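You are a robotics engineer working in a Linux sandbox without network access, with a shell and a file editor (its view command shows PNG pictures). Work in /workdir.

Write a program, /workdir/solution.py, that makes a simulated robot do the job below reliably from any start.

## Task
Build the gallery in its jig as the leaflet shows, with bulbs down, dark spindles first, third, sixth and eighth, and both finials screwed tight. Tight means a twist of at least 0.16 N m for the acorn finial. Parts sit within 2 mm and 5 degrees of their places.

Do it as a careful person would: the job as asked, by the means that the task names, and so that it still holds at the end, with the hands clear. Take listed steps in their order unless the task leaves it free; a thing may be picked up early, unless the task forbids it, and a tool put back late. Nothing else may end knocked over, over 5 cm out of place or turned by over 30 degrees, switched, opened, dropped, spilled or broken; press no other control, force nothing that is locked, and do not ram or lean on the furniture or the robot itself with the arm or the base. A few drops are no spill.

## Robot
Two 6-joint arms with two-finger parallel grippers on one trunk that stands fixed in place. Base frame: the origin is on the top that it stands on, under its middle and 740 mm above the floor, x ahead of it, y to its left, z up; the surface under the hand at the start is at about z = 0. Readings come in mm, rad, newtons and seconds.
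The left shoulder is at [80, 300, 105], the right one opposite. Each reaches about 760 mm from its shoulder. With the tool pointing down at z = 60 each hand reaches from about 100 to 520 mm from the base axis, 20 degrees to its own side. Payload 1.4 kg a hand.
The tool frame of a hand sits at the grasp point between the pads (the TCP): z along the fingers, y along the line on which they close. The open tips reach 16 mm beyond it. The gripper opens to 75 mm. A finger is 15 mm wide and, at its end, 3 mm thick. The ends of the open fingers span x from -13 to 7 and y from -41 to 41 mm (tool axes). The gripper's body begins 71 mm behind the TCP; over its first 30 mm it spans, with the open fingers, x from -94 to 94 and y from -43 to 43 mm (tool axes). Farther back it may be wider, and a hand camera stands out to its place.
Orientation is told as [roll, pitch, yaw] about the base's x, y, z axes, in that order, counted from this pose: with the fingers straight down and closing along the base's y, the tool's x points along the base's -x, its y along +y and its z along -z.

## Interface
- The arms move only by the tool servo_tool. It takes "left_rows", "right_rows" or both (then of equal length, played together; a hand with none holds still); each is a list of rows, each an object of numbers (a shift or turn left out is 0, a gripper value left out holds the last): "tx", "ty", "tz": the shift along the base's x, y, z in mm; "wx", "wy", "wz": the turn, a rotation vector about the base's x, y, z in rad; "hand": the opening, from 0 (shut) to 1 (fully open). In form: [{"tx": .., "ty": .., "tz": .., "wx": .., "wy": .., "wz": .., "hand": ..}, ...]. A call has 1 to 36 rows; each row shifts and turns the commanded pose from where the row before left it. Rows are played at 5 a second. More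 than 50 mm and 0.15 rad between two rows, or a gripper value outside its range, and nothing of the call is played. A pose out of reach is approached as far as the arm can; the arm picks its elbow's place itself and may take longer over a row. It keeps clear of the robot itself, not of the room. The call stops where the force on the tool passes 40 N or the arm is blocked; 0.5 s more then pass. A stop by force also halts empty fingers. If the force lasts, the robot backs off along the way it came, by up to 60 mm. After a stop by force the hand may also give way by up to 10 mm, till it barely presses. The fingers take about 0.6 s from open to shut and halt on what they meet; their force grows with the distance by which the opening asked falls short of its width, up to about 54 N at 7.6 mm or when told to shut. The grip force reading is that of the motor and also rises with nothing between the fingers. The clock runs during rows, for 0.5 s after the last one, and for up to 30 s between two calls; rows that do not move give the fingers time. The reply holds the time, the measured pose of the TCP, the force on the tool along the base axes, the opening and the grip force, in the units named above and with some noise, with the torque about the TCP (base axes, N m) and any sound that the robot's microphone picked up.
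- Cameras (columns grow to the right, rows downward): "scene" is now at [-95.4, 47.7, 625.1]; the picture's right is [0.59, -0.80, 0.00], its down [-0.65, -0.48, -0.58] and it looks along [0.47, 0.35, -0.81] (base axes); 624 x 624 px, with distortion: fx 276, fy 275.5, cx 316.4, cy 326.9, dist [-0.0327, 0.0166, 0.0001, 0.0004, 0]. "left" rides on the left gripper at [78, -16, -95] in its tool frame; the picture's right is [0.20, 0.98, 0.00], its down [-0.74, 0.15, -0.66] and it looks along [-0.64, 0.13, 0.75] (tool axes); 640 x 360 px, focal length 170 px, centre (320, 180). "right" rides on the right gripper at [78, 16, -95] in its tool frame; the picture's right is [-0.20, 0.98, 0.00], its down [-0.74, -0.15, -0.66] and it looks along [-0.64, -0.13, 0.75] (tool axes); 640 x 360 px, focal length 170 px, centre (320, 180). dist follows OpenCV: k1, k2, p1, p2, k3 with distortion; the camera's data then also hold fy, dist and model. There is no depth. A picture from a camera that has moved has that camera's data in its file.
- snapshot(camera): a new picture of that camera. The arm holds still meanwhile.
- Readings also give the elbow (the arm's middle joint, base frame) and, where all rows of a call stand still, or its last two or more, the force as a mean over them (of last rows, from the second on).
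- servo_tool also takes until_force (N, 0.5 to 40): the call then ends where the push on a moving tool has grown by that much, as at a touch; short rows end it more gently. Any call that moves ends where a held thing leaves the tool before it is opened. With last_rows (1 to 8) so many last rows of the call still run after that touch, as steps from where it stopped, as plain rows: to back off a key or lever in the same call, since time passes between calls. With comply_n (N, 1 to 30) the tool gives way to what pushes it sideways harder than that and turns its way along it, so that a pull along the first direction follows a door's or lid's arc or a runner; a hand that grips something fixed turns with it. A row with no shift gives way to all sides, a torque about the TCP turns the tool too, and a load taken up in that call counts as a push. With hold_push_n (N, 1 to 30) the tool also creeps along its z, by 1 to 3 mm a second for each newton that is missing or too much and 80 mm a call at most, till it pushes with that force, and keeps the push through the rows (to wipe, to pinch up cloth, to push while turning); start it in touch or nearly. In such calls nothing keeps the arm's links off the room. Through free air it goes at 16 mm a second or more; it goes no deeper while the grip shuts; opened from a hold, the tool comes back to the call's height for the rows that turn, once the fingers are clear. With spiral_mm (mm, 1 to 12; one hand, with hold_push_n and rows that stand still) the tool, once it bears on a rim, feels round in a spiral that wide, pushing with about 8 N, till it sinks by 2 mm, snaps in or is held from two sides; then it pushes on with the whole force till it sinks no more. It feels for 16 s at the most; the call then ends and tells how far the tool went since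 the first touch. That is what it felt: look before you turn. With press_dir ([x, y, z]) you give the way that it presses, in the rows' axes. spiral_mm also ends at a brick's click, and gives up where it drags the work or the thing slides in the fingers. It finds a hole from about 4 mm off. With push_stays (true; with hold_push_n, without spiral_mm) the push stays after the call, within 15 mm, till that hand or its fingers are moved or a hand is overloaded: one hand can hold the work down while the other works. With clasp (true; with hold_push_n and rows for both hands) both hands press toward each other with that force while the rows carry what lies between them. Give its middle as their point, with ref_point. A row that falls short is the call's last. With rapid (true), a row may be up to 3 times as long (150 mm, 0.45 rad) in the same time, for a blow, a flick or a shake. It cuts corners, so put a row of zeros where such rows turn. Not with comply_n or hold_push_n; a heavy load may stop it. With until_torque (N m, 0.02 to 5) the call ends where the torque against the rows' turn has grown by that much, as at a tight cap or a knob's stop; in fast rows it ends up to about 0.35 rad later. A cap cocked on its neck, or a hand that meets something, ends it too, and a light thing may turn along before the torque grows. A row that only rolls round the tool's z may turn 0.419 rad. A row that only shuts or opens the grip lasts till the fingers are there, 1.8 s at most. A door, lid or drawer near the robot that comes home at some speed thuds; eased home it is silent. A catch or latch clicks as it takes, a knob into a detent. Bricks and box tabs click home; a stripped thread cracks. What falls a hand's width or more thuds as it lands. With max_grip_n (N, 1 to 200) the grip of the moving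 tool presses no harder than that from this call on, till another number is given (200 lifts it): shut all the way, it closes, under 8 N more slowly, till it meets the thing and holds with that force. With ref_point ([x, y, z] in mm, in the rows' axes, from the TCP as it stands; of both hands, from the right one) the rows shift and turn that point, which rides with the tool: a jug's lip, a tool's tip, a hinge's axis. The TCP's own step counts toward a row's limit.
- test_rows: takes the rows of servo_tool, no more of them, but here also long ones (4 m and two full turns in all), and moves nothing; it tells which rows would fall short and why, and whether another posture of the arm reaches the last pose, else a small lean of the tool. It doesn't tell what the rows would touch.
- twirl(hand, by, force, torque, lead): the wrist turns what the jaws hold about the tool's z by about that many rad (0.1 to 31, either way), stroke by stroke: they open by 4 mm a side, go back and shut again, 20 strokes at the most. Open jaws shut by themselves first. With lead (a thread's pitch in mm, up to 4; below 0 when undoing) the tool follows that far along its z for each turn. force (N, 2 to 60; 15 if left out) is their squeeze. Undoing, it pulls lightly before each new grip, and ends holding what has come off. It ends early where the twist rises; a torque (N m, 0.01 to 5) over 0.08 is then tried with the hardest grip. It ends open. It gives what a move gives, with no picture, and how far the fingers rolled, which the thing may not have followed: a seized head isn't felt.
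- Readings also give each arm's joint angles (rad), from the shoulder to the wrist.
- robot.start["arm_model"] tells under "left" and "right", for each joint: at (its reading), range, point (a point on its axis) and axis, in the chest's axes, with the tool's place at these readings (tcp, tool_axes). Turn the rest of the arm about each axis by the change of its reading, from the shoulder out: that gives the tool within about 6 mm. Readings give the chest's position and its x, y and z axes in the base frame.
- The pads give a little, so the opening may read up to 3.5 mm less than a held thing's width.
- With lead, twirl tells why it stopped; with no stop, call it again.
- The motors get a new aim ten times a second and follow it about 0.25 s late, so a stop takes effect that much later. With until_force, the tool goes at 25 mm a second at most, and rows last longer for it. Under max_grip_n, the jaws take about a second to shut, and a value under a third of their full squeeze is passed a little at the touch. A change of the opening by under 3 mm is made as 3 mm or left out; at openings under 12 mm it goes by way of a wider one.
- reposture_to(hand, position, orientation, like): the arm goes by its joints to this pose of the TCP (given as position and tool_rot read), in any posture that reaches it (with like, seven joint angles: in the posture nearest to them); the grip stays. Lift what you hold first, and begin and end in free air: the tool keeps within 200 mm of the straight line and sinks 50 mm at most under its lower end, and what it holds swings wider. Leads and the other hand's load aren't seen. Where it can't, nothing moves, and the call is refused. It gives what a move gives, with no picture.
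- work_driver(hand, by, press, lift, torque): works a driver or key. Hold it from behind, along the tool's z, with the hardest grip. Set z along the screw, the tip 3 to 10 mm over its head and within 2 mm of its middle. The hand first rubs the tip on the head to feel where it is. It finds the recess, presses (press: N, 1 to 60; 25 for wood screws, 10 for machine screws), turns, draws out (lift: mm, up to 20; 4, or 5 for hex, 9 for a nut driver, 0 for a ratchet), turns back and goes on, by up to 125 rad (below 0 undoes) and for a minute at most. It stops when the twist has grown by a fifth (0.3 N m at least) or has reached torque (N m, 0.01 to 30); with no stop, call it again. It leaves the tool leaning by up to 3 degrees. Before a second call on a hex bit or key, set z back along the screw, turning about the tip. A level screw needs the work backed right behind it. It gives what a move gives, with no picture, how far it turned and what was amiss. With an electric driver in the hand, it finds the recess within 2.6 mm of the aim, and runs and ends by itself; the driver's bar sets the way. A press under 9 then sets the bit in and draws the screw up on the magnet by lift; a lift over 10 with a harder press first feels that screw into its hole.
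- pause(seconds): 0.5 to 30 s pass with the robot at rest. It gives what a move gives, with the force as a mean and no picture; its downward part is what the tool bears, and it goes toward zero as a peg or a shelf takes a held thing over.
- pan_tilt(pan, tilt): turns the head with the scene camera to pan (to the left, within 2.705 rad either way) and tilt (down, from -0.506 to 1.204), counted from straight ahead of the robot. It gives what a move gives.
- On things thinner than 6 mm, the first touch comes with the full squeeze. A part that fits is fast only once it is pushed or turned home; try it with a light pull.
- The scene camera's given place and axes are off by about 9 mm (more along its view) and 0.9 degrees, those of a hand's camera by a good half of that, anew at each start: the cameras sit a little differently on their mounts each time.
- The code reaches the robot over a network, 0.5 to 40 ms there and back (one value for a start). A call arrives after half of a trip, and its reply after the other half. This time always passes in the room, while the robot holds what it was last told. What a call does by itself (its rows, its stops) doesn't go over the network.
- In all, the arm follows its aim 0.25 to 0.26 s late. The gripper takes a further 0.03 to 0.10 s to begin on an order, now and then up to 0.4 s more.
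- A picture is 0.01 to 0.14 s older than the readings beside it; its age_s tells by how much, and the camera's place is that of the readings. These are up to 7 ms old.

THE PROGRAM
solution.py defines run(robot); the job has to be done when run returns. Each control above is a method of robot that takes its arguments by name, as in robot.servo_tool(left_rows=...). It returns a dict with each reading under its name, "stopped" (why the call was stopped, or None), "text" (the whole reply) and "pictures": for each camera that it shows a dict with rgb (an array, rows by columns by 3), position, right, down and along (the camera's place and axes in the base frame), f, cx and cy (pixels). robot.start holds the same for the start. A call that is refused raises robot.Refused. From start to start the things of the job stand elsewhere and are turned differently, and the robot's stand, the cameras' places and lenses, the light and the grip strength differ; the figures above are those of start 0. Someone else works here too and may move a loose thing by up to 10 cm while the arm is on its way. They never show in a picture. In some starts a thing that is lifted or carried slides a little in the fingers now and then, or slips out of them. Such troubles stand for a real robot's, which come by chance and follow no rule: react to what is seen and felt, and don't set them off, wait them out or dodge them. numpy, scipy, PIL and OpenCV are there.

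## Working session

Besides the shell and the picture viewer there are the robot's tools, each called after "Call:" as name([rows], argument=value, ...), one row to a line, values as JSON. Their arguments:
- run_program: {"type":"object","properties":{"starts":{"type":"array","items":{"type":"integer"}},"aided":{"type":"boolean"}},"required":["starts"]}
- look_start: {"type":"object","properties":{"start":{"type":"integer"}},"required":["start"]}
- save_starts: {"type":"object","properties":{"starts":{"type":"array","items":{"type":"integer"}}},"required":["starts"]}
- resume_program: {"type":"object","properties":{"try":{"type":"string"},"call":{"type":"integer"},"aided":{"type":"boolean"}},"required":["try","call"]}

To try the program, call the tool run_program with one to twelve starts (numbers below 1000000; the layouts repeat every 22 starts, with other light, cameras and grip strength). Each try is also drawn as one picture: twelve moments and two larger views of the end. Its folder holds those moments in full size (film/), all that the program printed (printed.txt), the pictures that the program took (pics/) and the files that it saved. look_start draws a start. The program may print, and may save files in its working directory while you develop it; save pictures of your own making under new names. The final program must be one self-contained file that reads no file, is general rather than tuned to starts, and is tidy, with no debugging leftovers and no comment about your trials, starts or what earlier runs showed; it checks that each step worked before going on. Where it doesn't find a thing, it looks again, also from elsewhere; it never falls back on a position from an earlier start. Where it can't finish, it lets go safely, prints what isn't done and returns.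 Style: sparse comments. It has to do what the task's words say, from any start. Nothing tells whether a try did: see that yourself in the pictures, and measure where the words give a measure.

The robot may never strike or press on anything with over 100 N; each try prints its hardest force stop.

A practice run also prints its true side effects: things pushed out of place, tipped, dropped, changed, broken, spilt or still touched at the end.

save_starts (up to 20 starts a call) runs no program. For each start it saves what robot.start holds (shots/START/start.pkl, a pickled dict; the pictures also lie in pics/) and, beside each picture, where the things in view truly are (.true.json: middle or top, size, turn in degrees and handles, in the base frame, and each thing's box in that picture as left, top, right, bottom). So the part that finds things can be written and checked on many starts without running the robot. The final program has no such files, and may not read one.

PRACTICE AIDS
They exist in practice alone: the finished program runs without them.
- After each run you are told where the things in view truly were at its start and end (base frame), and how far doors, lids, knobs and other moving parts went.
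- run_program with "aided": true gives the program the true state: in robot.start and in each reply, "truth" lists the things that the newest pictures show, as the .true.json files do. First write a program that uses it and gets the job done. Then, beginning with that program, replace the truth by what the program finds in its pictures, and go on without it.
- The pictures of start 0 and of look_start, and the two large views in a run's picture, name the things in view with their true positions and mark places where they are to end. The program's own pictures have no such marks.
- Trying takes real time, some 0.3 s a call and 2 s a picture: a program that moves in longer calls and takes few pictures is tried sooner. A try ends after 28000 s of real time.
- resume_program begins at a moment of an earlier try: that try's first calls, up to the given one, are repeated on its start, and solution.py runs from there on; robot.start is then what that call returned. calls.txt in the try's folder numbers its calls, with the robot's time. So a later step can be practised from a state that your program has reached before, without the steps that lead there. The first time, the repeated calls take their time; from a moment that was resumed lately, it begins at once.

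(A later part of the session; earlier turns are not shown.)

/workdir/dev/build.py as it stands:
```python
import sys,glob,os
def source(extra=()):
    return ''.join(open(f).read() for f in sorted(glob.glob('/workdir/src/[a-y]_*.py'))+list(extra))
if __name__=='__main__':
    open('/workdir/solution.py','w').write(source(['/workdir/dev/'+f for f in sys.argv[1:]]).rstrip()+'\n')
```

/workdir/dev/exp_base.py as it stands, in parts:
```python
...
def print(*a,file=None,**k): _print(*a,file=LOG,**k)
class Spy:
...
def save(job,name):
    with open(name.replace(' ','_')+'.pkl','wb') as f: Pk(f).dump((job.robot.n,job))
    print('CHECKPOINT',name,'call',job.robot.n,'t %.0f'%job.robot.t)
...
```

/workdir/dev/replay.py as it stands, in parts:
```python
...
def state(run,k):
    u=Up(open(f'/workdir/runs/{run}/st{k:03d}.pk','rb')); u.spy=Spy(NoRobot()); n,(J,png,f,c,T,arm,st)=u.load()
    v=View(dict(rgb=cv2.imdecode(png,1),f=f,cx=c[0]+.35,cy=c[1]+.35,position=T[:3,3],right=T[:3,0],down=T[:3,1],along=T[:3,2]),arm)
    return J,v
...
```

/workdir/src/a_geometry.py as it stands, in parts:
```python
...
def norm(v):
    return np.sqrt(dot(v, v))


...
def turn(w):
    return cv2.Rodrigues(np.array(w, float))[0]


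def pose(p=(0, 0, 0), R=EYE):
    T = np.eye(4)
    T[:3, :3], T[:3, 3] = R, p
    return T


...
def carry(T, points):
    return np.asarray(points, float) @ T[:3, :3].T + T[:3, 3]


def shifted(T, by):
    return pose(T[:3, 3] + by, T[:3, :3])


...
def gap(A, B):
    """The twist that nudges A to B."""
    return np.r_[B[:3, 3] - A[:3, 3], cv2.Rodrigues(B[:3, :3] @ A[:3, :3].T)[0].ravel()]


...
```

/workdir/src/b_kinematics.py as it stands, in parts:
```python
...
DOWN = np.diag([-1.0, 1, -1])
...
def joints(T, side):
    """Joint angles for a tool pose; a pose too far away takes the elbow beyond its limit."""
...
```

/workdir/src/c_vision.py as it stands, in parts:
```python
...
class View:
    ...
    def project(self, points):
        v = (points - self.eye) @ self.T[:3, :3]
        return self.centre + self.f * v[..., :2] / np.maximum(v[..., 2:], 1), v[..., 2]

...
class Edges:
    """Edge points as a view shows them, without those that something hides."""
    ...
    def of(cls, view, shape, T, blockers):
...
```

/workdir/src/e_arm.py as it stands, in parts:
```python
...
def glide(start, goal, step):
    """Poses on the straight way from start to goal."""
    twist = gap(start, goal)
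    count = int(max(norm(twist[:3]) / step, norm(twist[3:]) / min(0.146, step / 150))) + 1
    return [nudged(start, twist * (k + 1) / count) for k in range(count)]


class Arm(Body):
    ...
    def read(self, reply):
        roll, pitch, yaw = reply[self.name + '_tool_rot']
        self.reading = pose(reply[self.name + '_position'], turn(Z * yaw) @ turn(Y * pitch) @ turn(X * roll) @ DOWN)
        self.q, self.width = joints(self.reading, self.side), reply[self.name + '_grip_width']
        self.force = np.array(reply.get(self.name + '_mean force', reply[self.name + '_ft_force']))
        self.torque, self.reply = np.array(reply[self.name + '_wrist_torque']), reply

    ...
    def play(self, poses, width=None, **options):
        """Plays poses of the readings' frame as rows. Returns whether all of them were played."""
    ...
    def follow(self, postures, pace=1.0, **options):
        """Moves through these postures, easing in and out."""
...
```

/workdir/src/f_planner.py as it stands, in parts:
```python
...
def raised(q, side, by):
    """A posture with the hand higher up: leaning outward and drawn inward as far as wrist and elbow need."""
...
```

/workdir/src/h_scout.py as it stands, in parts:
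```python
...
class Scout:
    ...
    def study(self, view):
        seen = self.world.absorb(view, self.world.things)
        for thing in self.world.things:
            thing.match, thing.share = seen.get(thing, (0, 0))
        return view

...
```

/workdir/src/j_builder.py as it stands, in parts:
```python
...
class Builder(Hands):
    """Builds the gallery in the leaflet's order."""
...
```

```bash
cd /workdir; d=runs/034_start59; n=$(grep -n "PLAN finial" $d/log.txt | sed -n 2p | cut -d: -f1); sed -n "$n,\$p" $d/log.txt | cut -c1-180 | sed 's/ sp[0-9]*//g' | head -84
```

```text
PLAN finial [338. 751.  25.] lean 1 left tilt 30 cost 0.4 z [ 0.3   0.41 -0.86] yz -0.01 direct 0.1s
  look 104 [631] t908 [-0.4  0.4 -0.1  0.  -0.1  2.1] fi96 bo100 
  look 105 [634] t910 [ 0.5 -0.3  0.2 -0.6 -1.3 -0.6] fi95 bo100 
  look 106 [641] t921 [ 0.1 -0.3  0.1 -0.5  2.2 -2.5] ji96 fo78 to69 po65 *fi98 st99 le97 [-0.3 -0.1 -0.4 -1.8  0.9  1. ]
  look 107 [643] t922 [ 0.3  0.  -0.   1.  -0.1  0.4] ji96 fo80 to78 po59 *fi100 st99 le94 [ 0.  -0.  -0.1 -0.6 -0.4  0.3]
    press [646] to z 145.6 miss [  2.5   0.4   3.2  -3.1 -17.7  -9.2] F [-0.  2.  8.] w 26.6
  look 108 [648] t926 [ 0.3  0.2 -0.3  2.   1.   0.6] ji95 fo76 to78 po63 *fi98 st98 le100 [ 0.2  0.  -0.1  0.2 -2.  -0.1]
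    press [651] to z 146.5 miss [  1.8   0.5   3.5  -5.1 -13.9   0.1] F [-1.  0. 11.] w 26.6
  look 109 [653] t930 [ 0.  -0.   0.3 -0.8  0.1  0.3] ji98 fo77 to78 po71 *fi98 st97 le100 [ 0.1  0.  -0.1  0.1 -2.2 -0.1]
    press [656] to z 146.4 miss [  1.4   1.4   0.7   2.6  -5.9 -12.1] F [-1. -1.  8.] w 26.6
  look 110 [658] t934 [ 0.3 -0.  -0.1  0.5  1.9  2.1] ji98 fo74 to84 po74 *fi98 st99 le76 [ 0.2  0.   0.  -0.3 -2.4  0.2]
    press [662] to z 147.7 miss [  3.    0.6   2.3   1.1 -17.5  -7.1] F [-1.  2.  9.] w 26.6
  look 111 [664] t939 [ 0.3 -0.1 -0.  -0.3 -0.3 -2.2] ji92 fo77 to75 po80 *fi98 st99 le100 [ 0.1  0.  -0.1 -0.6 -2.6  0.3]
    press [669] to z 145.5 miss [  3.   -0.9   3.9 -10.6 -16.   -9.3] F [-2. -0. 10.] w 26.6
  look 112 [671] t944 [-0.2  0.1  0.1 -0.4  1.5  1.4] ji95 fo79 to75 po65 *fi98 st97 le94 [ 0.1 -0.  -0.2 -0.1 -2.1  0.1]
    press [677] to z 146.2 miss [ 2.6  0.5  3.7 -1.4 -8.4 -4.2] F [-1.  0. 10.] w 26.6
  look 113 [679] t951 [ 0.1  0.3  0.1  0.9 -0.3  1.5] ji87 fo78 to72 po75 *fi93 st96 le95 [ 0.1 -0.  -0.1 -0.3 -2.   0.2]
    press [681] to z 145.0 miss [  3.4   0.2   4.4  -7.1 -19.4   1.4] F [-3.  1. 12.] w 26.6
  look 114 [683] t954 [-0.  -0.2  0.1 -0.8  0.3 -3.7] ji98 fo81 to77 po70 *fi98 st98 le100 [ 0.  -0.  -0.1 -0.2 -1.2  0.1]
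    press [685] to z 144.8 miss [  1.9   0.3   3.9  -6.2 -17.2  -9. ] F [-2.  1. 11.] w 26.6
  look 115 [687] t957 [0.1 0.3 0.  2.1 1.  2.1] ji84 fo75 to74 po66 *fi98 st98 le100 [ 0.1 -0.  -0.1  0.2 -1.8 -0.1]
    press [691] to z 146.0 miss [  1.6   0.5   3.6 -10.5 -14.6  -2.8] F [-2.  0. 10.] w 26.6
  look 116 [693] t962 [ 0.  -0.2  0.1 -0.7  0.4 -2.2] ji84 fo82 to76 po71 *fi93 st97 le96 [ 0.1 -0.  -0.  -0.4 -1.8  0.2]
    press [695] to z 145.2 miss [  1.5  -0.2   4.2  -8.3 -12.1  -4.1] F [-2.  0. 10.] w 26.6
  look 117 [697] t965 [-0.   0.1  0.1 -0.8  0.5  2.3] ji81 fo78 to77 po67 *fi98 st97 le94 [ 0.  -0.  -0.1  0.2 -1.5 -0.1]
    press [700] to z 145.0 miss [  4.6  -0.9   4.6  -8.6 -29.3 -10.7] F [-3.  3. 14.] w 26.6
  look 118 [702] t969 [-0.7  0.2 -0.2  0.5  0.7  1.8] ji57 fo58 to21 po58 *fi98 st94 le100 [ 0.  -0.  -0.1  0.1 -1.  -0. ]
    press [704] to z 145.8 miss [  1.9  -0.3   3.3   4.6 -15.4 -10.1] F [-1.  1. 11.] w 26.6
Trying again: the finial does not go in.
  look 119 [709] t976 [ 0.7  0.2  0.4  0.6 -0.  -0.1] ji84 fo78 to65 po64 *fi93 st96 le86 [ 0.1 -0.  -0.1  0.5  1.4 -0.3]
  look 120 [711] t978 [ 0.1 -0.   0.  -0.3  0.4 -2.6] ji84 fo84 to72 po68 *fi93 st96 le100 [-0.  -0.  -0.1  0.4  1.4 -0.2]
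    press [713] to z 144.6 miss [  2.9   0.9   4.2  -1.2 -16.2  -5.1] F [-2.  3. 14.] w 26.6
  look 121 [715] t981 [ 0.1  0.1 -0.1  0.5  1.2  0.5] ji87 fo69 to75 po64 *fi95 st97 le100 [-0.1 -0.  -0.1  0.5  5.1 -0.3]
    press [719] to z 144.2 miss [  2.3   0.8   4.7   2.7 -19.  -10.3] F [-1.  2. 13.] w 26.6
  look 122 [721] t986 [ 0.   0.1  0.2 -0.3 -0.2 -0.5] ji87 fo82 to77 po74 *fi100 st96 le100 [-0.  -0.  -0.1  0.3  5.9 -0.2]
    press [723] to z 144.5 miss [  2.2   0.6   4.3  -1.3 -21.2  -3.2] F [-1.  2. 12.] w 26.6
  look 123 [725] t989 [0.1 0.2 0.1 0.7 0.2 3.3] ji84 fo79 to77 po68 *fi100 st97 le100 [ 0.  -0.  -0.1  0.7  5.2 -0.4]
    press [731] to z 143.2 miss [  4.4   0.4   5.7  -7.3 -30.6  -5.4] F [-1.  2. 15.] w 26.6
  look 124 [733] t995 [ 0.2 -0.2 -0.2 -0.5  1.2 -1.9] ji84 fo79 to72 po73 *fi94 st99 le100 [-0.  -0.  -0.1  0.2  6.3 -0.1]
    press [735] to z 143.6 miss [  4.4  -1.2   4.9  -8.7 -26.1  -4.9] F [-2.  2. 13.] w 26.6
  look 125 [737] t998 [-0.   0.1  0.1 -0.3  0.7  1.6] ji87 fo81 to77 po70 *fi100 st97 le100 [ 0.   0.  -0.1  0.1  6.4 -0.1]
    press [739] to z 144.4 miss [  3.2  -0.1   4.   -5.2 -27.4  -9.6] F [-0.  1. 10.] w 26.6
  look 126 [741] t1002 [ 0.1 -0.  -0.   0.4  0.3 -2.6] ji86 fo72 to71 po73 *fi100 st98 le100 [ 0.  -0.  -0.   0.6  6.  -0.4]
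    press [746] to z 143.1 miss [  3.6  -0.6   5.6  -7.4 -23.8  -4.3] F [-2.  3. 13.] w 26.6
  look 127 [748] t1007 [ 0.3  0.2  0.2  0.7 -0.8  1.3] ji89 fo74 to75 po71 *fi95 st98 le100 [ 0.1 -0.  -0.   0.5  5.2 -0.3]
    press [754] to z 142.4 miss [  4.2  -0.5   6.  -10.1 -28.7  -9.8] F [-2.  2. 12.] w 26.6
  look 128 [756] t1013 [ 0.1  0.1 -0.1  0.6  1.6  0.8] ji92 fo78 to74 po79 *fi95 st97 le76 [ 0.1 -0.  -0.   0.8  6.9 -0.5]
    press [759] to z 142.8 miss [  5.5   1.3   6.   -2.7 -40.7  -1.8] F [-2.  3. 15.] w 26.6
  look 129 [761] t1017 [-0.7 -0.2 -0.1 -2.6  0.5  2.1] ji72 fo53 to14 po58 *fi95 st98 le88 [ 0.1 -0.  -0.   0.6  5.5 -0.5]
    press [767] to z 142.5 miss [  5.1  -3.2   6.2 -16.  -31.9 -10.6] F [-2.  1. 13.] w 26.6
  look 130 [769] t1023 [ 0.4 -0.1  0.2 -0.6  0.4 -1.5] ji98 fo81 to73 po74 *fi95 st97 le94 [-0.1  0.  -0.1  0.3  5.7 -0.2]
    press [775] to z 144.6 miss [-0.7  2.   2.3  1.7 -1.9 -3.9] F [-1.  1.  8.] w 26.6
  look 131 [777] t1030 [ 0.2  0.7 -0.6  4.7  1.5  0.4] ji90 fo80 to77 po68 *fi84 st97 le100 [ 0.3 -0.   0.1  0.6 -0.6 -0.4]
    press [783] to z 147.2 miss [-1.   5.7  2.4 26.  -5.1 -0.6] F [-0.  3.  8.] w 26.6
Trying again: the finial does not go in.
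  look 132 [789] t1044 [ 0.4 -0.7 -0.1 -2.7 -1.7 -1.6] *fi100 bo100 [ 0.1  0.   0.4 -0.5 -3.8  0.3]
    press [791] to z 25.1 miss [  0.7  -1.1   3.   -1.6  -6.3 -14.3] F [-2. -5.  5.] w 26.6
    press [792] to z 24.3 miss [  1.   -1.1   3.6  -0.2  -4.9 -15.1] F [-2. -4.  6.] w 26.6
    press [793] to z 28.1 miss [  1.2   0.1   0.1   0.1  -3.2 -13.9] F [-2. -4.  1.] w 26.6
  look 133 [796] t1051 [-0.7 -0.4 -0.3 -2.7  0.6  2.3] fi93 bo100 
LETGO finial left 0.8 lost match 0.93
  look 134 [798] t1054 [ 0.1  0.8 -1.9 -2.3 -3.1 -0.1] ji96 fo89 to72 po74 fi84 le94 bo95 
  look 135 [800] t1057 [-0.1 -0.1  0.  -1.5 -1.4  2.9] le90 bo100 
  look 136 [802] t1059 [-0.  -0.1  0.3  1.3 -0.5 -0. ] bo71 
  look 137 [804] t1061 [-0.5  0.1  0.7  2.1  0.8 -0.6] bo86 
PICK finial [151. 702.  25.] axis [-0.  0.  1.] lean 0 rating 0.93 96 96 93 98 6.5s
  look 138 [806] t1072 [-0.4  0.3 -0.6 -1.2 -0.5  0.4] ji67 po100 le79 bo90 
  look 139 [808] t1074 [ 0.1 -0.1  0.1 -0.6 -0.9  0.9] bo100 
  look 140 [810] t1076 [-0.1  0.2  0.1  0.6 -0.2  1.1] bo97 
PICK finial [151. 702.  25.] axis [0. 0. 1.] lean 0 rating 0.92 95 96 94 98 92 90 92 5.6s
PLAN finial [151. 702.  25.] lean 0 left tilt 20 cost 0.2 z [ 0.09  0.33 -0.94] yz -0.00 direct 0.1s
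  look 141 [813] t1086 [ 0.2 -0.3 -0.1 -1.8 -0.8 -0.5] fi95 bo100 
  look 142 [815] t1087 [-0.2 -0.1 -0.1 -1.  -0.   0.5] fi93 bo100 
  look 143 [824] t1099 [ 0.4 -0.1  0.3 -0.3  2.8 -3.6] ji88 fo83 to54 po71 *fi98 st95 le88 [ 0.   0.  -0.2  0.  -0.5 -0. ]
  look 144 [826] t1101 [ 0.4 -0.1  0.   0.   0.6  1.3] ji88 fo91 to72 po75 *fi86 st95 le88 [ 0.2 -0.  -0.2 -0.3 -0.3  0.1]
    press [829] to z 147.1 miss [ -1.2   1.3   1.2   3.7   8.6 -13. ] F [1. 1. 6.] w 26.6
    press [830] to z 144.0 miss [ -2.1   0.6   3.4   4.3   2.5 -13.7] F [-1.  2. 16.] w 26.6
    press [831] to z 149.0 miss [-1.2  1.2 -0.9  6.   5.3 -9.6] F [-1.  0.  2.] w 26.6
  look 145 [834] t1109 [ 0.1 -0.2  0.1 -0.   1.4 -1.2] ji79 fo83 to56 po59 fi91 st97 le85 bo100 
LETGO finial left 0.1 [0.55 0.01 0.01] match 0.91
STROKE left tilt 10an 2.25
  look 146 [838] t1115 [ 0.2 -0.2  0.   0.8  1.8 -0.5] ji78 fo85 to73 po67 po35 fi87 fi94 st100 le55 bo51 
  look 147 [840] t1117 [ 0.2  0.2 -0.   0.2 -0.4 -0.4] ji74 fo90 to61 po93 po63 fi91 fi85 st90 le63 bo30 
   screw [844] az 3.97 twist 0.065 prev excess 0.000 z 6.40 lift -0.5 [ 2.6 -1.6  1.5] 26.2 tips 4.4
```

```bash
cd /workdir; cat > /tmp/t8.py <<'E'
exec(open('/workdir/dev/replay.py').read())
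run=sys.argv[1]; tiles=[]
for k in map(int,sys.argv[2:]):
    J,v=state(run,k); J.study(v); a=J.active; t=a.held
    c=v.project(carry(t.place,[(0,0,0)]))[0].round().astype(int) if hasattr(v,'project') else None
    S=8; x0,y0=c[0]-34,c[1]-34
    im=cv2.resize(v.rgb[y0:y0+60,x0:x0+68],None,fx=S,fy=S,interpolation=cv2.INTER_CUBIC); im=np.clip(im.astype(float)*1.2,0,255).astype(np.uint8); raw=im.copy()
    for o,col in ((t,(0,255,0)),(J.foot,(255,0,0)),(J.top,(0,255,255))):
        e=Edges.of(v,o.shape,o.place,[(x.shape,x.place) for x in J.world.things if x is not o])
        if len(e):
            for p in v.project(e.points): cv2.circle(im,tuple((((p-[x0,y0])+.5)*S-.5).round().astype(int).tolist()),2,col,-1)
    tiles.append(np.vstack([raw,im]))
Image.fromarray(np.hstack(tiles)).save('/tmp/m.png')
E
grep -n "def " src/c_vision.py; python /tmp/t8.py 034_start59 107 121 144
```

```text
6:    def __init__(self, picture, arm=None):
24:    def eye(self):
27:    def project(self, points):
31:    def onto(self, pixels, z):
36:    def shows(self, pixels, depth):
43:    def paint(self, image, hull, value):
48:    def cover(self, hulls, margin):
55:    def sample(self, image, pixels):
59:    def flow(self, points, about):
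66:    def seek(self, edges, reach):
82:    def lines(self):
93:    def edge_map(self, blur):
102:    def support(self, pixels, normal, blur):
108:    def merit(self, shape, poses, blur, every):
123:    def hunt(self, edges, flow, cov, rng):
141:    def __init__(self, view, points, normal, kind, ok):
146:    def __len__(self):
150:    def of(cls, view, shape, T, blockers):
168:    def of_fingers(cls, view, T, width):
179:def evidence(edges, rows, offset, strength, miss, tolerance):
190:def agreement(edges, strength, miss):
  look 1 [0] t0 [ 0.3  0.  -0.   1.  -0.1  0.4] ji96 fo80 to78 po59 *fi100 st99 sp75 sp89 sp85 sp94 sp94 sp91 sp93 le94 [ 0.  -0.  -0.1 -0.6 -0.4  0.3]Traceback (most recent call last):
  File "/tmp/t8.py", line 6, in <module>
    S=8; x0,y0=c[0]-34,c[1]-34
                       ~^^^
IndexError: index 1 is out of bounds for axis 0 with size 1
```

```bash
cd /workdir; cat src/c_vision.py
```

```text
# ---------------------------------------------------------------- pictures

class View:
    """A picture with the pose of its camera, and the state of the arm that took it."""

    def __init__(self, picture, arm=None):
        self.rgb, self.f, self.arm = picture['rgb'], picture['f'], arm
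        self.centre = np.array([picture['cx'], picture['cy']]) - 0.35
        if 'dist' in picture:
            ideal = np.array([[self.f, 0, picture['cx']], [0, self.f, picture['cy']], [0, 0, 1]])
            real = ideal.copy()
            real[1, 1] = picture['fy']
            self.rgb = cv2.undistort(self.rgb, real, np.array(picture['dist']), None, ideal)
        u, _, v = np.linalg.svd(np.array([picture['right'], picture['down'], picture['along']]).T)
        self.T = pose(picture['position'], u @ v)
        soft = cv2.GaussianBlur(self.rgb.astype(np.float32), (0, 0), 0.6) + 40
        self.tones = cv2.transform(soft, np.array([[0.33, 0.33, 0.33], [1.2, -1.2, 0], [0.45, 0.45, -0.9]], np.float32))
        self.mask = np.zeros(self.rgb.shape[:2], np.uint8)
        self.maps = {}
        if arm is not None:
            self.state = joints(self.T @ inv(arm.mount), arm.side), arm.sense, arm.width

    @property
    def eye(self):
        return self.T[:3, 3]

    def project(self, points):
        v = (points - self.eye) @ self.T[:3, :3]
        return self.centre + self.f * v[..., :2] / np.maximum(v[..., 2:], 1), v[..., 2]

    def onto(self, pixels, z):
        """Where the sight lines of these pixels meet the level z."""
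        rays = np.c_[(pixels - self.centre) / self.f, np.ones(len(pixels))] @ self.T[:3, :3].T
        return self.eye + rays * ((z - self.eye[2]) / np.minimum(rays[:, 2], -1e-6))[:, None]

    def shows(self, pixels, depth):
        high, wide = self.mask.shape
        x, y = pixels[..., 0], pixels[..., 1]
        ok = (depth > 20) & (x > 3) & (x < wide - 4) & (y > 3) & (y < high - 4)
        i = np.where(ok[..., None], pixels + 0.5, 0).astype(int)
        return ok & (self.mask[i[..., 1], i[..., 0]] == 0)

    def paint(self, image, hull, value):
        pixels, depth = self.project(hull)
        if depth.max() > 5:
            cv2.fillConvexPoly(image, cv2.convexHull(np.clip(pixels, -9e3, 9e3).round().astype(np.int32)), value)

    def cover(self, hulls, margin):
        """Masks these convex bodies out."""
        self.mask[:], self.maps = 0, {}
        for hull in hulls:
            self.paint(self.mask, hull, 1)
        self.mask = cv2.dilate(self.mask, np.ones((2 * margin + 1,) * 2, np.uint8))

    def sample(self, image, pixels):
        pixels = pixels.astype(np.float32)
        return cv2.remap(image, pixels[..., 0], pixels[..., 1], cv2.INTER_LINEAR, borderMode=cv2.BORDER_REPLICATE)

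    def flow(self, points, about):
        """How the points move in the picture under a twist about a point."""
        R = self.T[:3, :3]
        v = (points - self.eye) @ R
        J = self.f * (R.T[:2] - (v[:, :2] / v[:, 2:])[..., None] * R.T[2]) / v[:, 2, None, None]
        return np.concatenate([J, np.cross((points - about)[:, None], J)], 2)

    def seek(self, edges, reach):
        """How far along its normal each edge truly lies, and how strong it is there."""
        count = int(reach.max() * 2) + 4
        k, normal = np.arange(-count, count + 1) * 0.5, edges.normal[:, None]
        across = edges.pixels[:, None] + k[:, None] * normal
        profile = sum(self.sample(self.tones, across + a * normal[..., ::-1] * [1, -1]) for a in (-0.8, 0, 0.8)) / 3
        slope, k = profile[:, 2:] - profile[:, :-2], k[2:-2]
        e = norm(slope) / profile[..., 0].mean(1)[:, None]
        e[(edges.kind[:, None] == Shape.HOLE) & (slope[..., 0] < 0)] = 0
        before, at, after, reach = e[:, :-2], e[:, 1:-1], e[:, 2:], reach[:, None]
        peak = (at >= before) & (at > after) & (np.abs(k) <= reach + 0.25)
        merit = peak * at / (at + 0.1) * np.exp(-0.5 * (k / reach) ** 2)
        i = np.arange(len(e)), merit.argmax(1)
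        offset = k[i[1]] + 0.25 * (before[i] - after[i]) / np.minimum(before[i] - 2 * at[i] + after[i], -1e-6)
        return np.where(peak[i], offset, 9), at[i] * peak[i]

    def lines(self):
        """The strength of the thinned edges, and the direction of their normals."""
        if 0 not in self.maps:
            gx, gy = (cv2.Sobel(self.tones, cv2.CV_32F, i, 1 - i, scale=0.125) / self.tones[..., :1] for i in (1, 0))
            xx, xy, yy = dot(gx, gx), dot(gx, gy), dot(gy, gy)
            total, angle = xx + yy, np.arctan2(*(cv2.GaussianBlur(m, (0, 0), 1) for m in (2 * xy, xx - yy))) / 2
            slope = [(np.sqrt(total) * part(angle) * 1e4).astype(np.int16) for part in (np.cos, np.sin)]
            ridge = (cv2.Canny(*slope, 150, 150, L2gradient=True) > 0) & (self.mask == 0)
            self.maps[0] = ridge * total / (total + 0.035 ** 2), angle
        return self.maps[0]

    def edge_map(self, blur):
        """The edges, blurred, for eight directions."""
        if blur not in self.maps:
            strength, angle = self.lines()
            shares = [np.square(np.cos(angle - k * np.pi / 8)) for k in range(8)]
            layers = np.array([cv2.GaussianBlur(strength * cv2.pow(share, 6), (0, 0), blur) for share in shares])
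            self.maps[blur] = (np.minimum(layers * (2.5 * blur), 1) * 255).astype(np.uint8)
        return self.maps[blur]

    def support(self, pixels, normal, blur):
        high, wide = self.mask.shape
        way = np.round(np.arctan2(normal[..., 1], normal[..., 0]) / np.pi * 8).astype(int) % 8
        x, y = np.clip(pixels[..., 0] + 0.5, 0, wide - 1), np.clip(pixels[..., 1] + 0.5, 0, high - 1)
        return self.edge_map(blur)[way, y.astype(int), x.astype(int)] / 255

    def merit(self, shape, poses, blur, every):
        """The support for a shape's edges at each of many poses, and the weight of the edges in view."""
        out = np.zeros((2, len(poses)))
        pixels, depth = self.project(poses[:, :3, 3])
        beyond = (np.abs(pixels - self.centre) - self.centre).max(1) * depth / self.f
        for i in np.array_split(np.nonzero((depth > 20) & (beyond < shape.radius))[0], len(poses) // 3000 + 1):
            local = (inv(self.T) @ poses[i]).astype(np.float32)
            R, p = local[:, :3, :3], local[:, None, :3, 3]
            points, normal, kind = shape.edges(-(p @ R)[:, 0], every)
            points, normal = points @ R.transpose(0, 2, 1) + p, normal @ R.transpose(0, 2, 1)
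            pixels = self.centre + self.f * points[..., :2] / np.maximum(points[..., 2:], 1)
            weight = self.shows(pixels, points[..., 2]) * Shape.WEIGHT[kind]
            out[:, i] = dot(weight, self.support(pixels, normal, blur)), weight.sum(1)
        return out * every / shape.count * np.minimum(300 / norm(poses[:, :3, 3] - self.eye), 1.5)

    def hunt(self, edges, flow, cov, rng):
        """Random search, coarse to fine, for the twist that lays the edges on the picture."""
        root = np.linalg.cholesky(cov + 1e-12 * np.eye(6))
        i = rng.permutation(len(flow))[:300]
        flow = flow[i] @ root
        spread = np.sqrt((flow ** 2).sum((1, 2)).mean())
        tries = rng.normal(size=(3000, 6))
        for k, blur in enumerate([b for b in (5, 3) if b < spread * 0.7] + [2, 2, 1, 1, 1]):
            pixels = edges.pixels[i] + (tries @ flow.reshape(-1, 6).T).reshape(len(tries), -1, 2)
            merit = self.support(pixels, edges.normal[i], blur).mean(1) - 0.002 * (tries ** 2).sum(1)
            best = tries[np.argsort(-merit)[:30]]
            tries = np.vstack([best, np.repeat(best, 25, 0) + rng.normal(size=(750, 6)) * 0.3 * 0.65 ** k])
        return root @ best[0]


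class Edges:
    """Edge points as a view shows them, without those that something hides."""

    def __init__(self, view, points, normal, kind, ok):
        self.points, self.kind = points[ok], kind[ok]
        self.pixels = view.project(self.points)[0]
        self.normal = unit((normal[ok] @ view.T[:3, :3])[:, :2])

    def __len__(self):
        return len(self.points)

    @classmethod
    def of(cls, view, shape, T, blockers):
        eye = carry(inv(T), view.eye)
        points, normal, kind = shape.edges(eye)
        if not shape.boxes:
            beside = points + 0.8 * normal
            kind[(kind == Shape.RIM) & shape.hides(eye, 2 * beside - eye)] = Shape.CREASE
        points = carry(T, points)
        ok = view.shows(*view.project(points)) & (kind != Shape.UNSEEN)
        rays = unit(points - view.eye)
        for other, place in [(shape, T), *blockers]:
            to = carry(place, other.middle) - view.eye
            i = np.nonzero(ok & (to @ to - (rays @ to) ** 2 < other.radius ** 2))[0]
            if len(i):
                back = inv(place)
                ok[i] = ~other.hides(carry(back, view.eye), carry(back, points[i]), -0.25 if place is T else 0.3)
        return cls(view, points, normal @ T[:3, :3].T, kind, ok)

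    @classmethod
    def of_fingers(cls, view, T, width):
        lines = []
        for sign in (-1, 1):
            inside = width / 2 - sign * carry(inv(T), view.eye)[1]
            for path, seen in ((FINGER_FRONT, True), (FINGER_BACK, inside > 5), (FINGER_INNER, inside < -3)):
                path = carry(T, on_finger(path, sign, width))
                lines += [(a + (b - a) * f, b - a) for a, b in zip(path, path[1:]) if seen for f in np.linspace(0.1, 0.9, 8)]
        points, tangent = np.array(lines).transpose(1, 0, 2)
        return cls(view, points, np.cross(tangent, points - view.eye), np.zeros(len(points), int), np.ones(len(points), bool))


def evidence(edges, rows, offset, strength, miss, tolerance):
    """Information matrix and vector of a twist, less what a bias common to all edges could explain."""
    weight = (strength > 0.03) * strength / (strength + 0.1) / (1 + (miss / tolerance) ** 2) ** 2
    weight *= Shape.WEIGHT[edges.kind]
    weight /= 0.4 ** 2 * (1 + weight.sum() / 80)
    A = np.c_[rows, edges.normal, edges.kind == Shape.RIM, edges.kind == Shape.HOLE]
    H, g = A.T @ (weight[:, None] * A), A.T @ (weight * offset)
    bias = np.linalg.inv(H[6:, 6:] + np.diag(np.array([0.12, 0.12, 0.25, 0.3]) ** -2))
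    return H[:6, :6] - H[:6, 6:] @ bias @ H[6:, :6], g[:6] - H[:6, 6:] @ bias @ g[6:]


def agreement(edges, strength, miss):
    weight = Shape.WEIGHT[edges.kind]
    return weight @ ((strength > 0.03) & (np.abs(miss) < 0.9)) / weight.sum()
```

```bash
cd /workdir; sed -i 's/c=v.project(carry(t.place,\[(0,0,0)\]))\[0\].round().astype(int) if hasattr(v,.project.) else None/c=v.project(carry(t.place,[(0,0,0)]))[0][0].round().astype(int)/; s/for p in v.project(e.points):/for p in e.pixels:/; s/x0,y0=c\[0\]-34,c\[1\]-34/x0,y0=c[0]-34,c[1]-36/; s/y0+60/y0+70/; s/S=8/S=7/' /tmp/t8.py; python /tmp/t8.py 034_start59 107 121 144 >/dev/null
```

```text
(no output)
```

View /tmp/m.png

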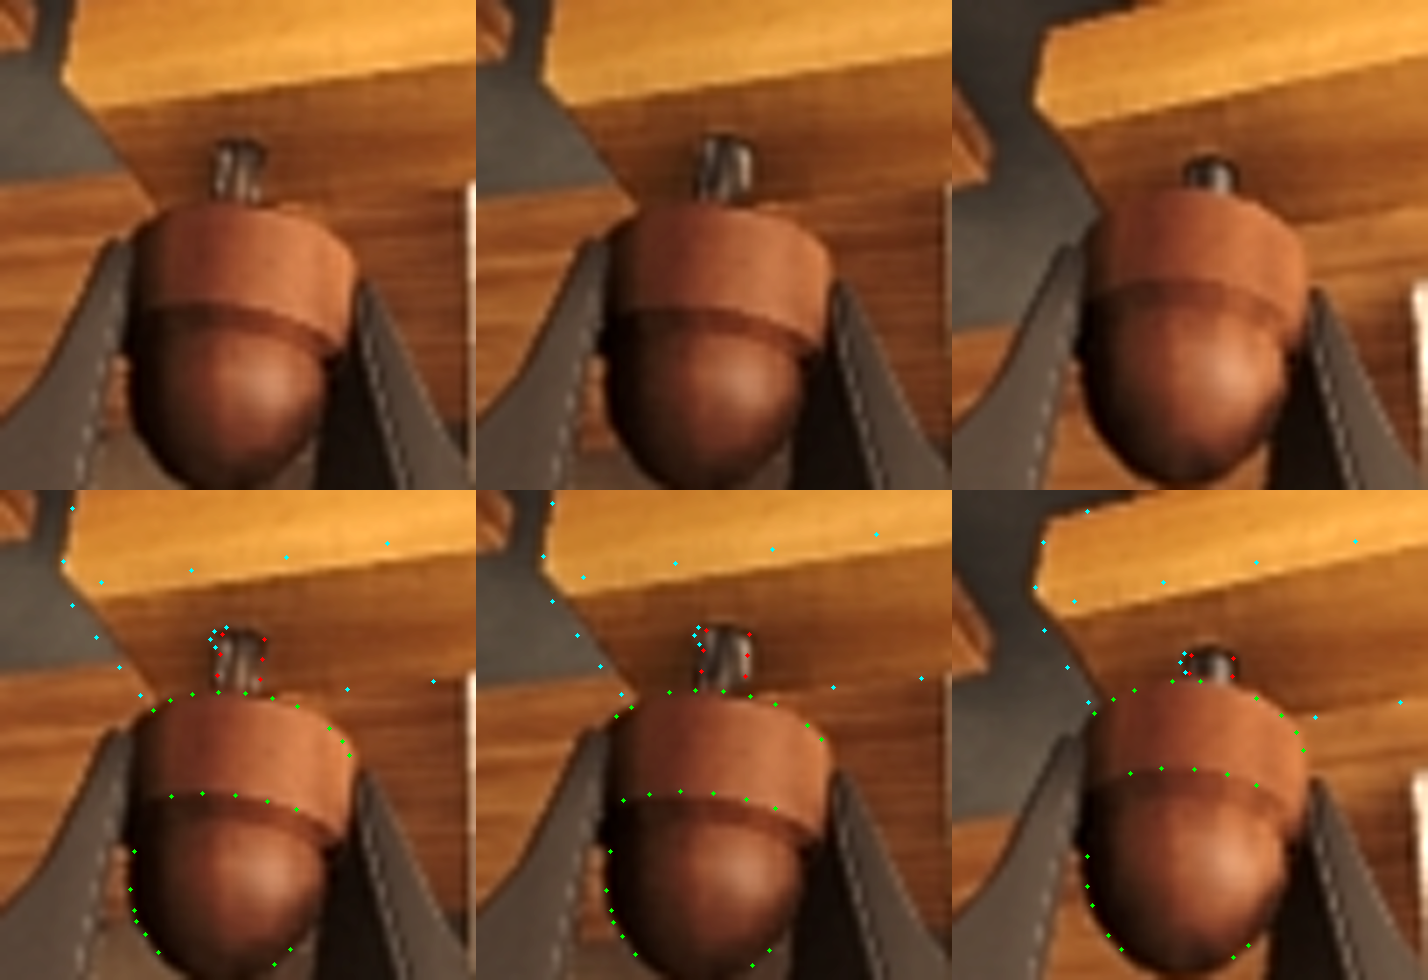

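```bash
cd /workdir; cat src/b_kinematics.py | sed -n 1,75p; cat > /tmp/t9.py <<'E'
import numpy as np,glob,sys
np.set_printoptions(precision=1,suppress=True,linewidth=200)
for d in sorted(glob.glob('/workdir/runs/034*'))[:6]:
    D=np.loadtxt(d+'/q.txt'); D=D[D[:,1]>0]; S,Q=D[:,2:8],D[:,8:14]; lag=(S-Q)*1e3; st=np.diff(S,axis=0,prepend=S[:1]); free=np.linalg.norm(D[:,14:17],axis=1)<7
    print(d[-7:],end=' ')
    for j in range(6):
        o=[]
        for sg in (1,-1):
            m=free&(st[:,j]*sg>.012); x=lag[m,j]; o.append('%.1f~%.1f'%(np.median(x),1.48*np.median(abs(x-np.median(x)))))
        print('|',*o,end=' ')
    print()
E
python /tmp/t9.py
```

```text
# ---------------------------------------------------------------- arm geometry

LOW = np.array([-2.583, -1.535, 0.4, -1.535, 0.035, -2.059])
HIGH = np.array([3.019, 2.059, 3.054, 1.535, 3.106, 2.059])
SHOULDER, UPPER, FORE, CRANK, WRIST = np.array([20.0, 0, 105]), 264.0, 245.0, 60.0, 74.0
TOOL = np.array([44.0, 0, 166.3])
MASSES = np.array([1.47, 0.98, 0.47, 0.4, 0.7])
DOWN = np.diag([-1.0, 1, -1])

# A finger's corners in the tool frame, y counted outward from its gripping face.
FINGER_TIP = np.array([(3.6, -0.6, 16), (6.0, 2.5, 16), (-2.2, 0, 16), (-2.2, 3, 16), (-16.8, 0.2, 0.5), (-16.8, 5, 0.5),
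                       (6.5, 7.5, -12.8), (6.5, 1, -12.8), (-28.4, 1, -12.8), (-28.4, 7.5, -12.8)])
FINGER_ROOT = np.vstack([FINGER_TIP[-4:], [(6.6, 23.5, -51), (6.5, 3.2, -51), (8, 25, -72), (8, 3, -72),
                                           (-69.7, 3.8, -60), (-69.7, 24, -60)]])
FINGER_FRONT = np.array([(6.04, 2.53, 15.87), (6.5, 7.48, -12.75), (6.65, 23.5, -51)])
FINGER_BACK = np.array([(-2.23, 0.03, 16), (-16.8, 0.22, 0.47), (-51, 2.5, -38.8)])
FINGER_INNER = np.array([(3.58, -0.58, 15.86), (6.46, 3.16, -51)])
PALM = np.array(list(product((-94, 8), (-48, 48), (-60, -125))), float)
FULL_OPEN = 75.0


def base_of(side):
    return np.array([60.0, 300 * side, 0])


def chain(q, side):
    """The tool's pose, and a point and a direction on each joint's axis."""
    R = turn(Z * -side * q[0])
    points, axes = [base_of(side)], [Z * -side]
    for link, angle in zip((SHOULDER, UPPER * Z, FORE * Z - CRANK * X), q[1:4]):
        points.append(points[-1] + R @ link)
        axes.append(R[:, 1])
        R = R @ turn(Y * angle)
    points += [points[-1] + WRIST * R[:, 2]] * 2
    axes.append(-side * R[:, 0])
    R = R @ turn(X * -side * (q[4] - np.pi / 2))
    axes.append(-side * R[:, 2])
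    R = R @ turn(Z * -side * q[5])
    return pose(points[-1] + R @ TOOL, R), np.array(points), np.array(axes)


def joints(T, side):
    """Joint angles for a tool pose; a pose too far away takes the elbow beyond its limit."""
    w = T[:3, 3] - T[:3, :3] @ TOOL - base_of(side)
    M = turn(Z * -heading(w)) @ T[:3, :3]
    pitch, yaw = np.arctan2(M[0, 2], M[2, 2]), np.arcsin(np.clip(-M[1, 2], -1, 1))
    pitch = (pitch + 1) % (2 * np.pi) - 1
    N = turn(X * -yaw) @ turn(Y * -pitch) @ M
    x = np.hypot(w[0], w[1]) - SHOULDER[0] - WRIST * np.sin(pitch)
    z = w[2] - SHOULDER[2] - WRIST * np.cos(pitch)
    fore = np.hypot(FORE, CRANK)
    c = (x * x + z * z - UPPER ** 2 - fore ** 2) / (2 * UPPER * fore)
    bend = np.arccos(np.clip(c, -1, 0.987))
    q1 = np.arctan2(x, z) - np.arctan2(fore * np.sin(bend), UPPER + fore * np.cos(bend))
    q2, beyond = bend + np.arctan2(CRANK, FORE), max(np.hypot(x, z) - 514.6, 0) / 100
    return np.array([-side * heading(w), q1, q2 - beyond, pitch - q1 - q2, np.pi / 2 - side * yaw, -side * heading(N[:, 0])])


def outward(T, side):
    """The level direction from the arm's base to its wrist."""
    return unit((T[:3, 3] - T[:3, :3] @ TOOL - base_of(side)) * [1, 1, 0])


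def overhang(q):
    """How far the wrist lies ahead of the base's axis."""
    upper, fore, wrist = np.cumsum(q[1:4])
    return SHOULDER[0] + UPPER * np.sin(upper) + FORE * np.sin(fore) - CRANK * np.cos(fore) + WRIST * np.sin(wrist)


def leeway(q):
    return min((q - LOW).min(), (HIGH - q).min(), (overhang(q) - 30) / 300)


def gravity(T, points, axes):
    """The torque of the arm's own weight on each joint, in N m."""
start56 | 0.3~3.1 -0.7~4.1 | -1.1~4.7 -3.8~4.5 | 5.1~6.3 0.9~5.7 | 1.6~6.0 -8.6~6.8 | 5.9~2.5 -9.3~8.1 | 8.5~6.2 -5.7~5.3 
start57 | 2.5~2.1 0.2~2.2 | 4.6~4.8 -4.8~3.0 | 3.4~4.9 -4.7~4.8 | 4.1~4.5 -5.2~4.0 | 6.5~3.4 -1.5~3.8 | 6.3~2.4 -8.9~4.3 
start58 | -0.5~2.0 -0.2~2.4 | 1.5~4.4 -1.7~3.1 | 3.4~4.7 -1.9~4.3 | 2.9~4.3 -5.8~5.5 | 4.5~3.3 -4.9~3.5 | 8.3~3.3 -7.2~3.3 
start59 | 1.8~2.8 -0.8~4.8 | 4.1~4.8 -0.1~4.6 | -0.5~4.1 -4.1~4.4 | 4.8~5.4 -2.5~4.2 | 4.2~2.6 -0.5~3.4 | 12.6~6.6 -1.0~4.5 
start62 | 0.1~3.8 -3.0~5.0 | 2.4~3.7 -0.8~4.4 | -3.3~5.1 -9.0~4.6 | 10.9~5.4 2.2~5.3 | 3.9~3.8 -5.0~6.9 | 4.8~5.8 -4.4~5.3 
start63 | -2.2~5.2 -4.8~4.6 | 2.6~4.1 1.6~3.6 | -0.2~4.1 -4.3~5.1 | 4.7~4.5 -1.8~3.9 | 0.5~3.9 -7.5~4.4 | 7.4~7.0 -2.4~4.3 
```

```bash
cd /workdir; cat > /tmp/t10.py <<'E'
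import numpy as np,glob,sys
np.set_printoptions(precision=1,suppress=True,linewidth=200,formatter={'float':'{:5.1f}'.format})
D=np.loadtxt('/workdir/runs/%s/q.txt'%sys.argv[1]); lo,hi=map(int,sys.argv[2:4]); S,Q=D[:,2:8]*1e3,D[:,8:14]*1e3
for i in range(1,len(D)):
    if lo<=D[i,0]<=hi: print(int(D[i,0]),'ds',S[i]-S[i-1],'dq',Q[i]-Q[i-1],'lag',S[i]-Q[i],'F',D[i,14:17].round().astype(int))
E
python /tmp/t10.py 034_start59 640 670
```

```text
640 ds [  0.0 -28.0 116.2 -88.2   0.0   0.0] dq [  2.4 -21.9 107.2 -72.7   5.1   8.0] lag [  1.4   4.1  -1.8  -5.9   6.6   8.5] F [ 1 -1  2]
642 ds [ -3.7 -13.2  46.7 -36.8  -2.9  -1.4] dq [-10.0  -8.6  44.6 -37.6  -5.4  -2.6] lag [  7.6  -0.5   0.3  -5.1   9.2   9.7] F [ 1 -1  2]
644 ds [  9.3   0.4  10.5 -11.6   4.3   6.3] dq [  8.6  -0.4   7.9  -7.7   2.6   3.3] lag [  8.3   0.3   2.9  -8.9  10.9  12.7] F [-1  1 -1]
645 ds [  4.5   0.4   1.4  -3.2   3.6   5.8] dq [  2.2   0.5   2.4  -4.8  -0.1   2.1] lag [ 10.6   0.2   2.0  -7.3  14.6  16.5] F [1 1 2]
646 ds [  2.1  -4.8  26.3 -21.8   3.6   4.0] dq [  6.0 -10.3  23.8 -35.6  14.4   4.3] lag [  6.7   5.7   4.5   6.5   3.7  16.2] F [0 2 8]
647 ds [ -0.3   7.1 -37.5  30.5  -0.2  -0.4] dq [  3.1   9.5 -25.5  39.0   1.8  10.1] lag [  3.2   3.3  -7.5  -2.0   1.7   5.7] F [-1  0 -3]
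649 ds [ -1.9   4.4   1.0  -2.4  -7.6  -3.8] dq [ -0.2   5.4  -3.2  -1.6  -9.9  -2.0] lag [  1.5   2.3  -3.3  -2.8   4.1   3.8] F [0 0 1]
650 ds [ -3.9   0.0   0.3   0.0  -1.3  -4.7] dq [ -7.7   1.4  -1.0  -0.2  -1.6  -3.3] lag [  5.2   0.9  -1.9  -2.6   4.4   2.4] F [-2  0 -1]
651 ds [  0.7  -5.5  27.4 -21.3   0.0  -2.2] dq [  0.2 -10.6  19.4 -27.0   2.9  -5.5] lag [  5.8   6.0   6.0   3.1   1.5   5.7] F [-1  0 11]
652 ds [ -1.7   3.7 -35.5  31.1  -0.8  -1.6] dq [ -4.6  10.1 -24.6  26.0  -6.1  -8.1] lag [  8.6  -0.4  -4.8   8.3   6.8  12.1] F [-1  1 -4]
654 ds [  2.8   2.2   7.0   0.5   1.5   4.9] dq [  5.3   1.0   7.7  -2.8   2.8   4.6] lag [  6.1   0.9  -5.5  11.6   5.5  12.5] F [0 1 1]
655 ds [  0.6   0.0   0.4   4.2  -0.2   3.3] dq [  3.0   3.0  -1.9   6.9  -1.0   0.6] lag [  3.7  -2.1  -3.3   8.8   6.3  15.2] F [-1  1 -2]
656 ds [ -1.0  -6.1  26.8 -21.5   0.6   3.5] dq [ -7.3  -9.4  22.1 -14.7   0.4  -2.9] lag [ 10.0   1.3   1.4   2.0   6.4  21.6] F [-1 -1  8]
657 ds [  5.7  10.9 -39.6  27.0   2.8   5.1] dq [  6.1  10.7 -33.1  27.3   2.3   8.0] lag [  9.6   1.5  -5.1   1.7   7.0  18.6] F [1 0 0]
659 ds [  4.6   2.9   6.4  -9.2  -1.1   0.9] dq [  6.9  -2.1   8.0  -7.8  -2.0   4.5] lag [  7.2   6.5  -6.7   0.3   7.9  15.0] F [0 0 0]
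660 ds [ -0.8   3.4  -0.7  -4.3   0.7  -1.1] dq [  2.1   7.3  -1.5  -1.9   1.6   2.7] lag [  4.3   2.5  -5.9  -2.1   7.0  11.2] F [ 0  1 -2]
661 ds [ -1.9  -0.9  -0.3  -2.1   0.1  -2.5] dq [ -6.3   3.5  -1.3  -0.2  -0.6   0.6] lag [  8.7  -1.9  -4.9  -4.0   7.6   8.1] F [-2 -1  0]
662 ds [  1.5  -8.0  27.5 -24.4   0.4  -3.2] dq [  6.2 -13.4  19.4 -36.7  10.0  -9.7] lag [  4.0   3.4   3.2   8.3  -2.0  14.6] F [-1  2  9]
663 ds [-11.2   5.6 -37.3  32.0  -5.6 -10.5] dq [-10.3   4.8 -26.1  31.9  -9.3  -4.2] lag [  3.1   4.3  -8.1   8.3   1.7   8.3] F [-2  0 -2]
665 ds [ -6.5   4.8   6.9   1.4  -3.1  -0.4] dq [ -2.7   7.0  -0.9   4.8   0.9  -0.1] lag [ -0.7   2.1  -0.2   4.9  -2.4   8.0] F [ 0 -1  0]
666 ds [ -2.7   0.2   4.4   0.2  -3.8  -0.5] dq [ -6.5  -1.5   5.4   2.0 -13.4   0.2] lag [  3.2   3.9  -1.3   3.1   7.3   7.3] F [-1  0 -2]
667 ds [  1.9   1.1   0.8  -1.0   4.6  -0.2] dq [  2.9   8.2  -2.7   1.5   1.4  -0.3] lag [  2.1  -3.2   2.2   0.6  10.5   7.4] F [-2  0 -2]
668 ds [ -0.1  -4.1   2.8  -2.2   3.3  -0.6] dq [  1.0  -3.2   1.6  -0.7   4.0  -1.7] lag [  1.1  -4.1   3.4  -0.9   9.7   8.5] F [1 1 2]
669 ds [ -0.4  -7.5  28.0 -23.7   1.1   1.0] dq [ -7.4 -14.7  23.1 -32.5  -0.1  -4.0] lag [  8.1   3.0   8.3   7.9  11.0  13.5] F [-2  0 10]
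670 ds [ 10.3   1.8 -35.3  32.4   5.0   9.2] dq [ 13.5   4.4 -24.8  34.3  -0.2   5.3] lag [  4.9   0.4  -2.2   5.9  16.1  17.4] F [-1  2 -2]
```

```bash
cd /workdir; cat > dev/exp_hunt.py <<'E'
def run(robot):
    J=Builder(Spy(robot)); a=J.arms[0]; r=J.robot; np.set_printoptions(precision=1,suppress=True,linewidth=200,formatter={'float':'{:5.1f}'.format})
    def show(tag):
        _print(tag,'t%.1f'%r.t,'lag q',(joints(a.sent,1)-a.q)*1e3,'xyz',gap(a.sent,a.reading)[:3],'F',a.force)
    a.follow([raised(a.q,1,60)])
    T=pose((250,215,165),turn(Z*-.4)@turn(Y*-.5)@DOWN)
    a.follow([joints(T,1)]); show('arrive')
    for k in range(5): a.read(r.pause(seconds=.5)); show('pause')
    a.read(r.pause(seconds=3)); show('pause3')
    for k in range(4): a.play([a.sent]); show('zero row')
    for k in range(8): a.play([shifted(a.sent,-Z*1)]); show('down 1')
    for k in range(3): a.read(r.pause(seconds=.5)); show('pause')
    for k in range(5): a.play([shifted(a.sent,Y*.7)]); show('y+.7')
    for k in range(5): a.play([shifted(a.sent,Y*-.7)]); show('y-.7')
    for k in range(3):
        a.play(glide(a.sent,shifted(a.sent,Z*8),2.5)); show('up 8')
        a.play(glide(a.sent,shifted(a.sent,Z*-8),2.5)); show('down 8')
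    for k in range(3):
        a.play(glide(a.sent,shifted(a.sent,Z*8),2.5)); show('up 8')
        a.play(glide(a.sent,shifted(a.sent,Z*-8),.5)); show('slow down 8')
E
python dev/build.py devlib.py exp_base.py exp_hunt.py
```

```text
(no output)
```

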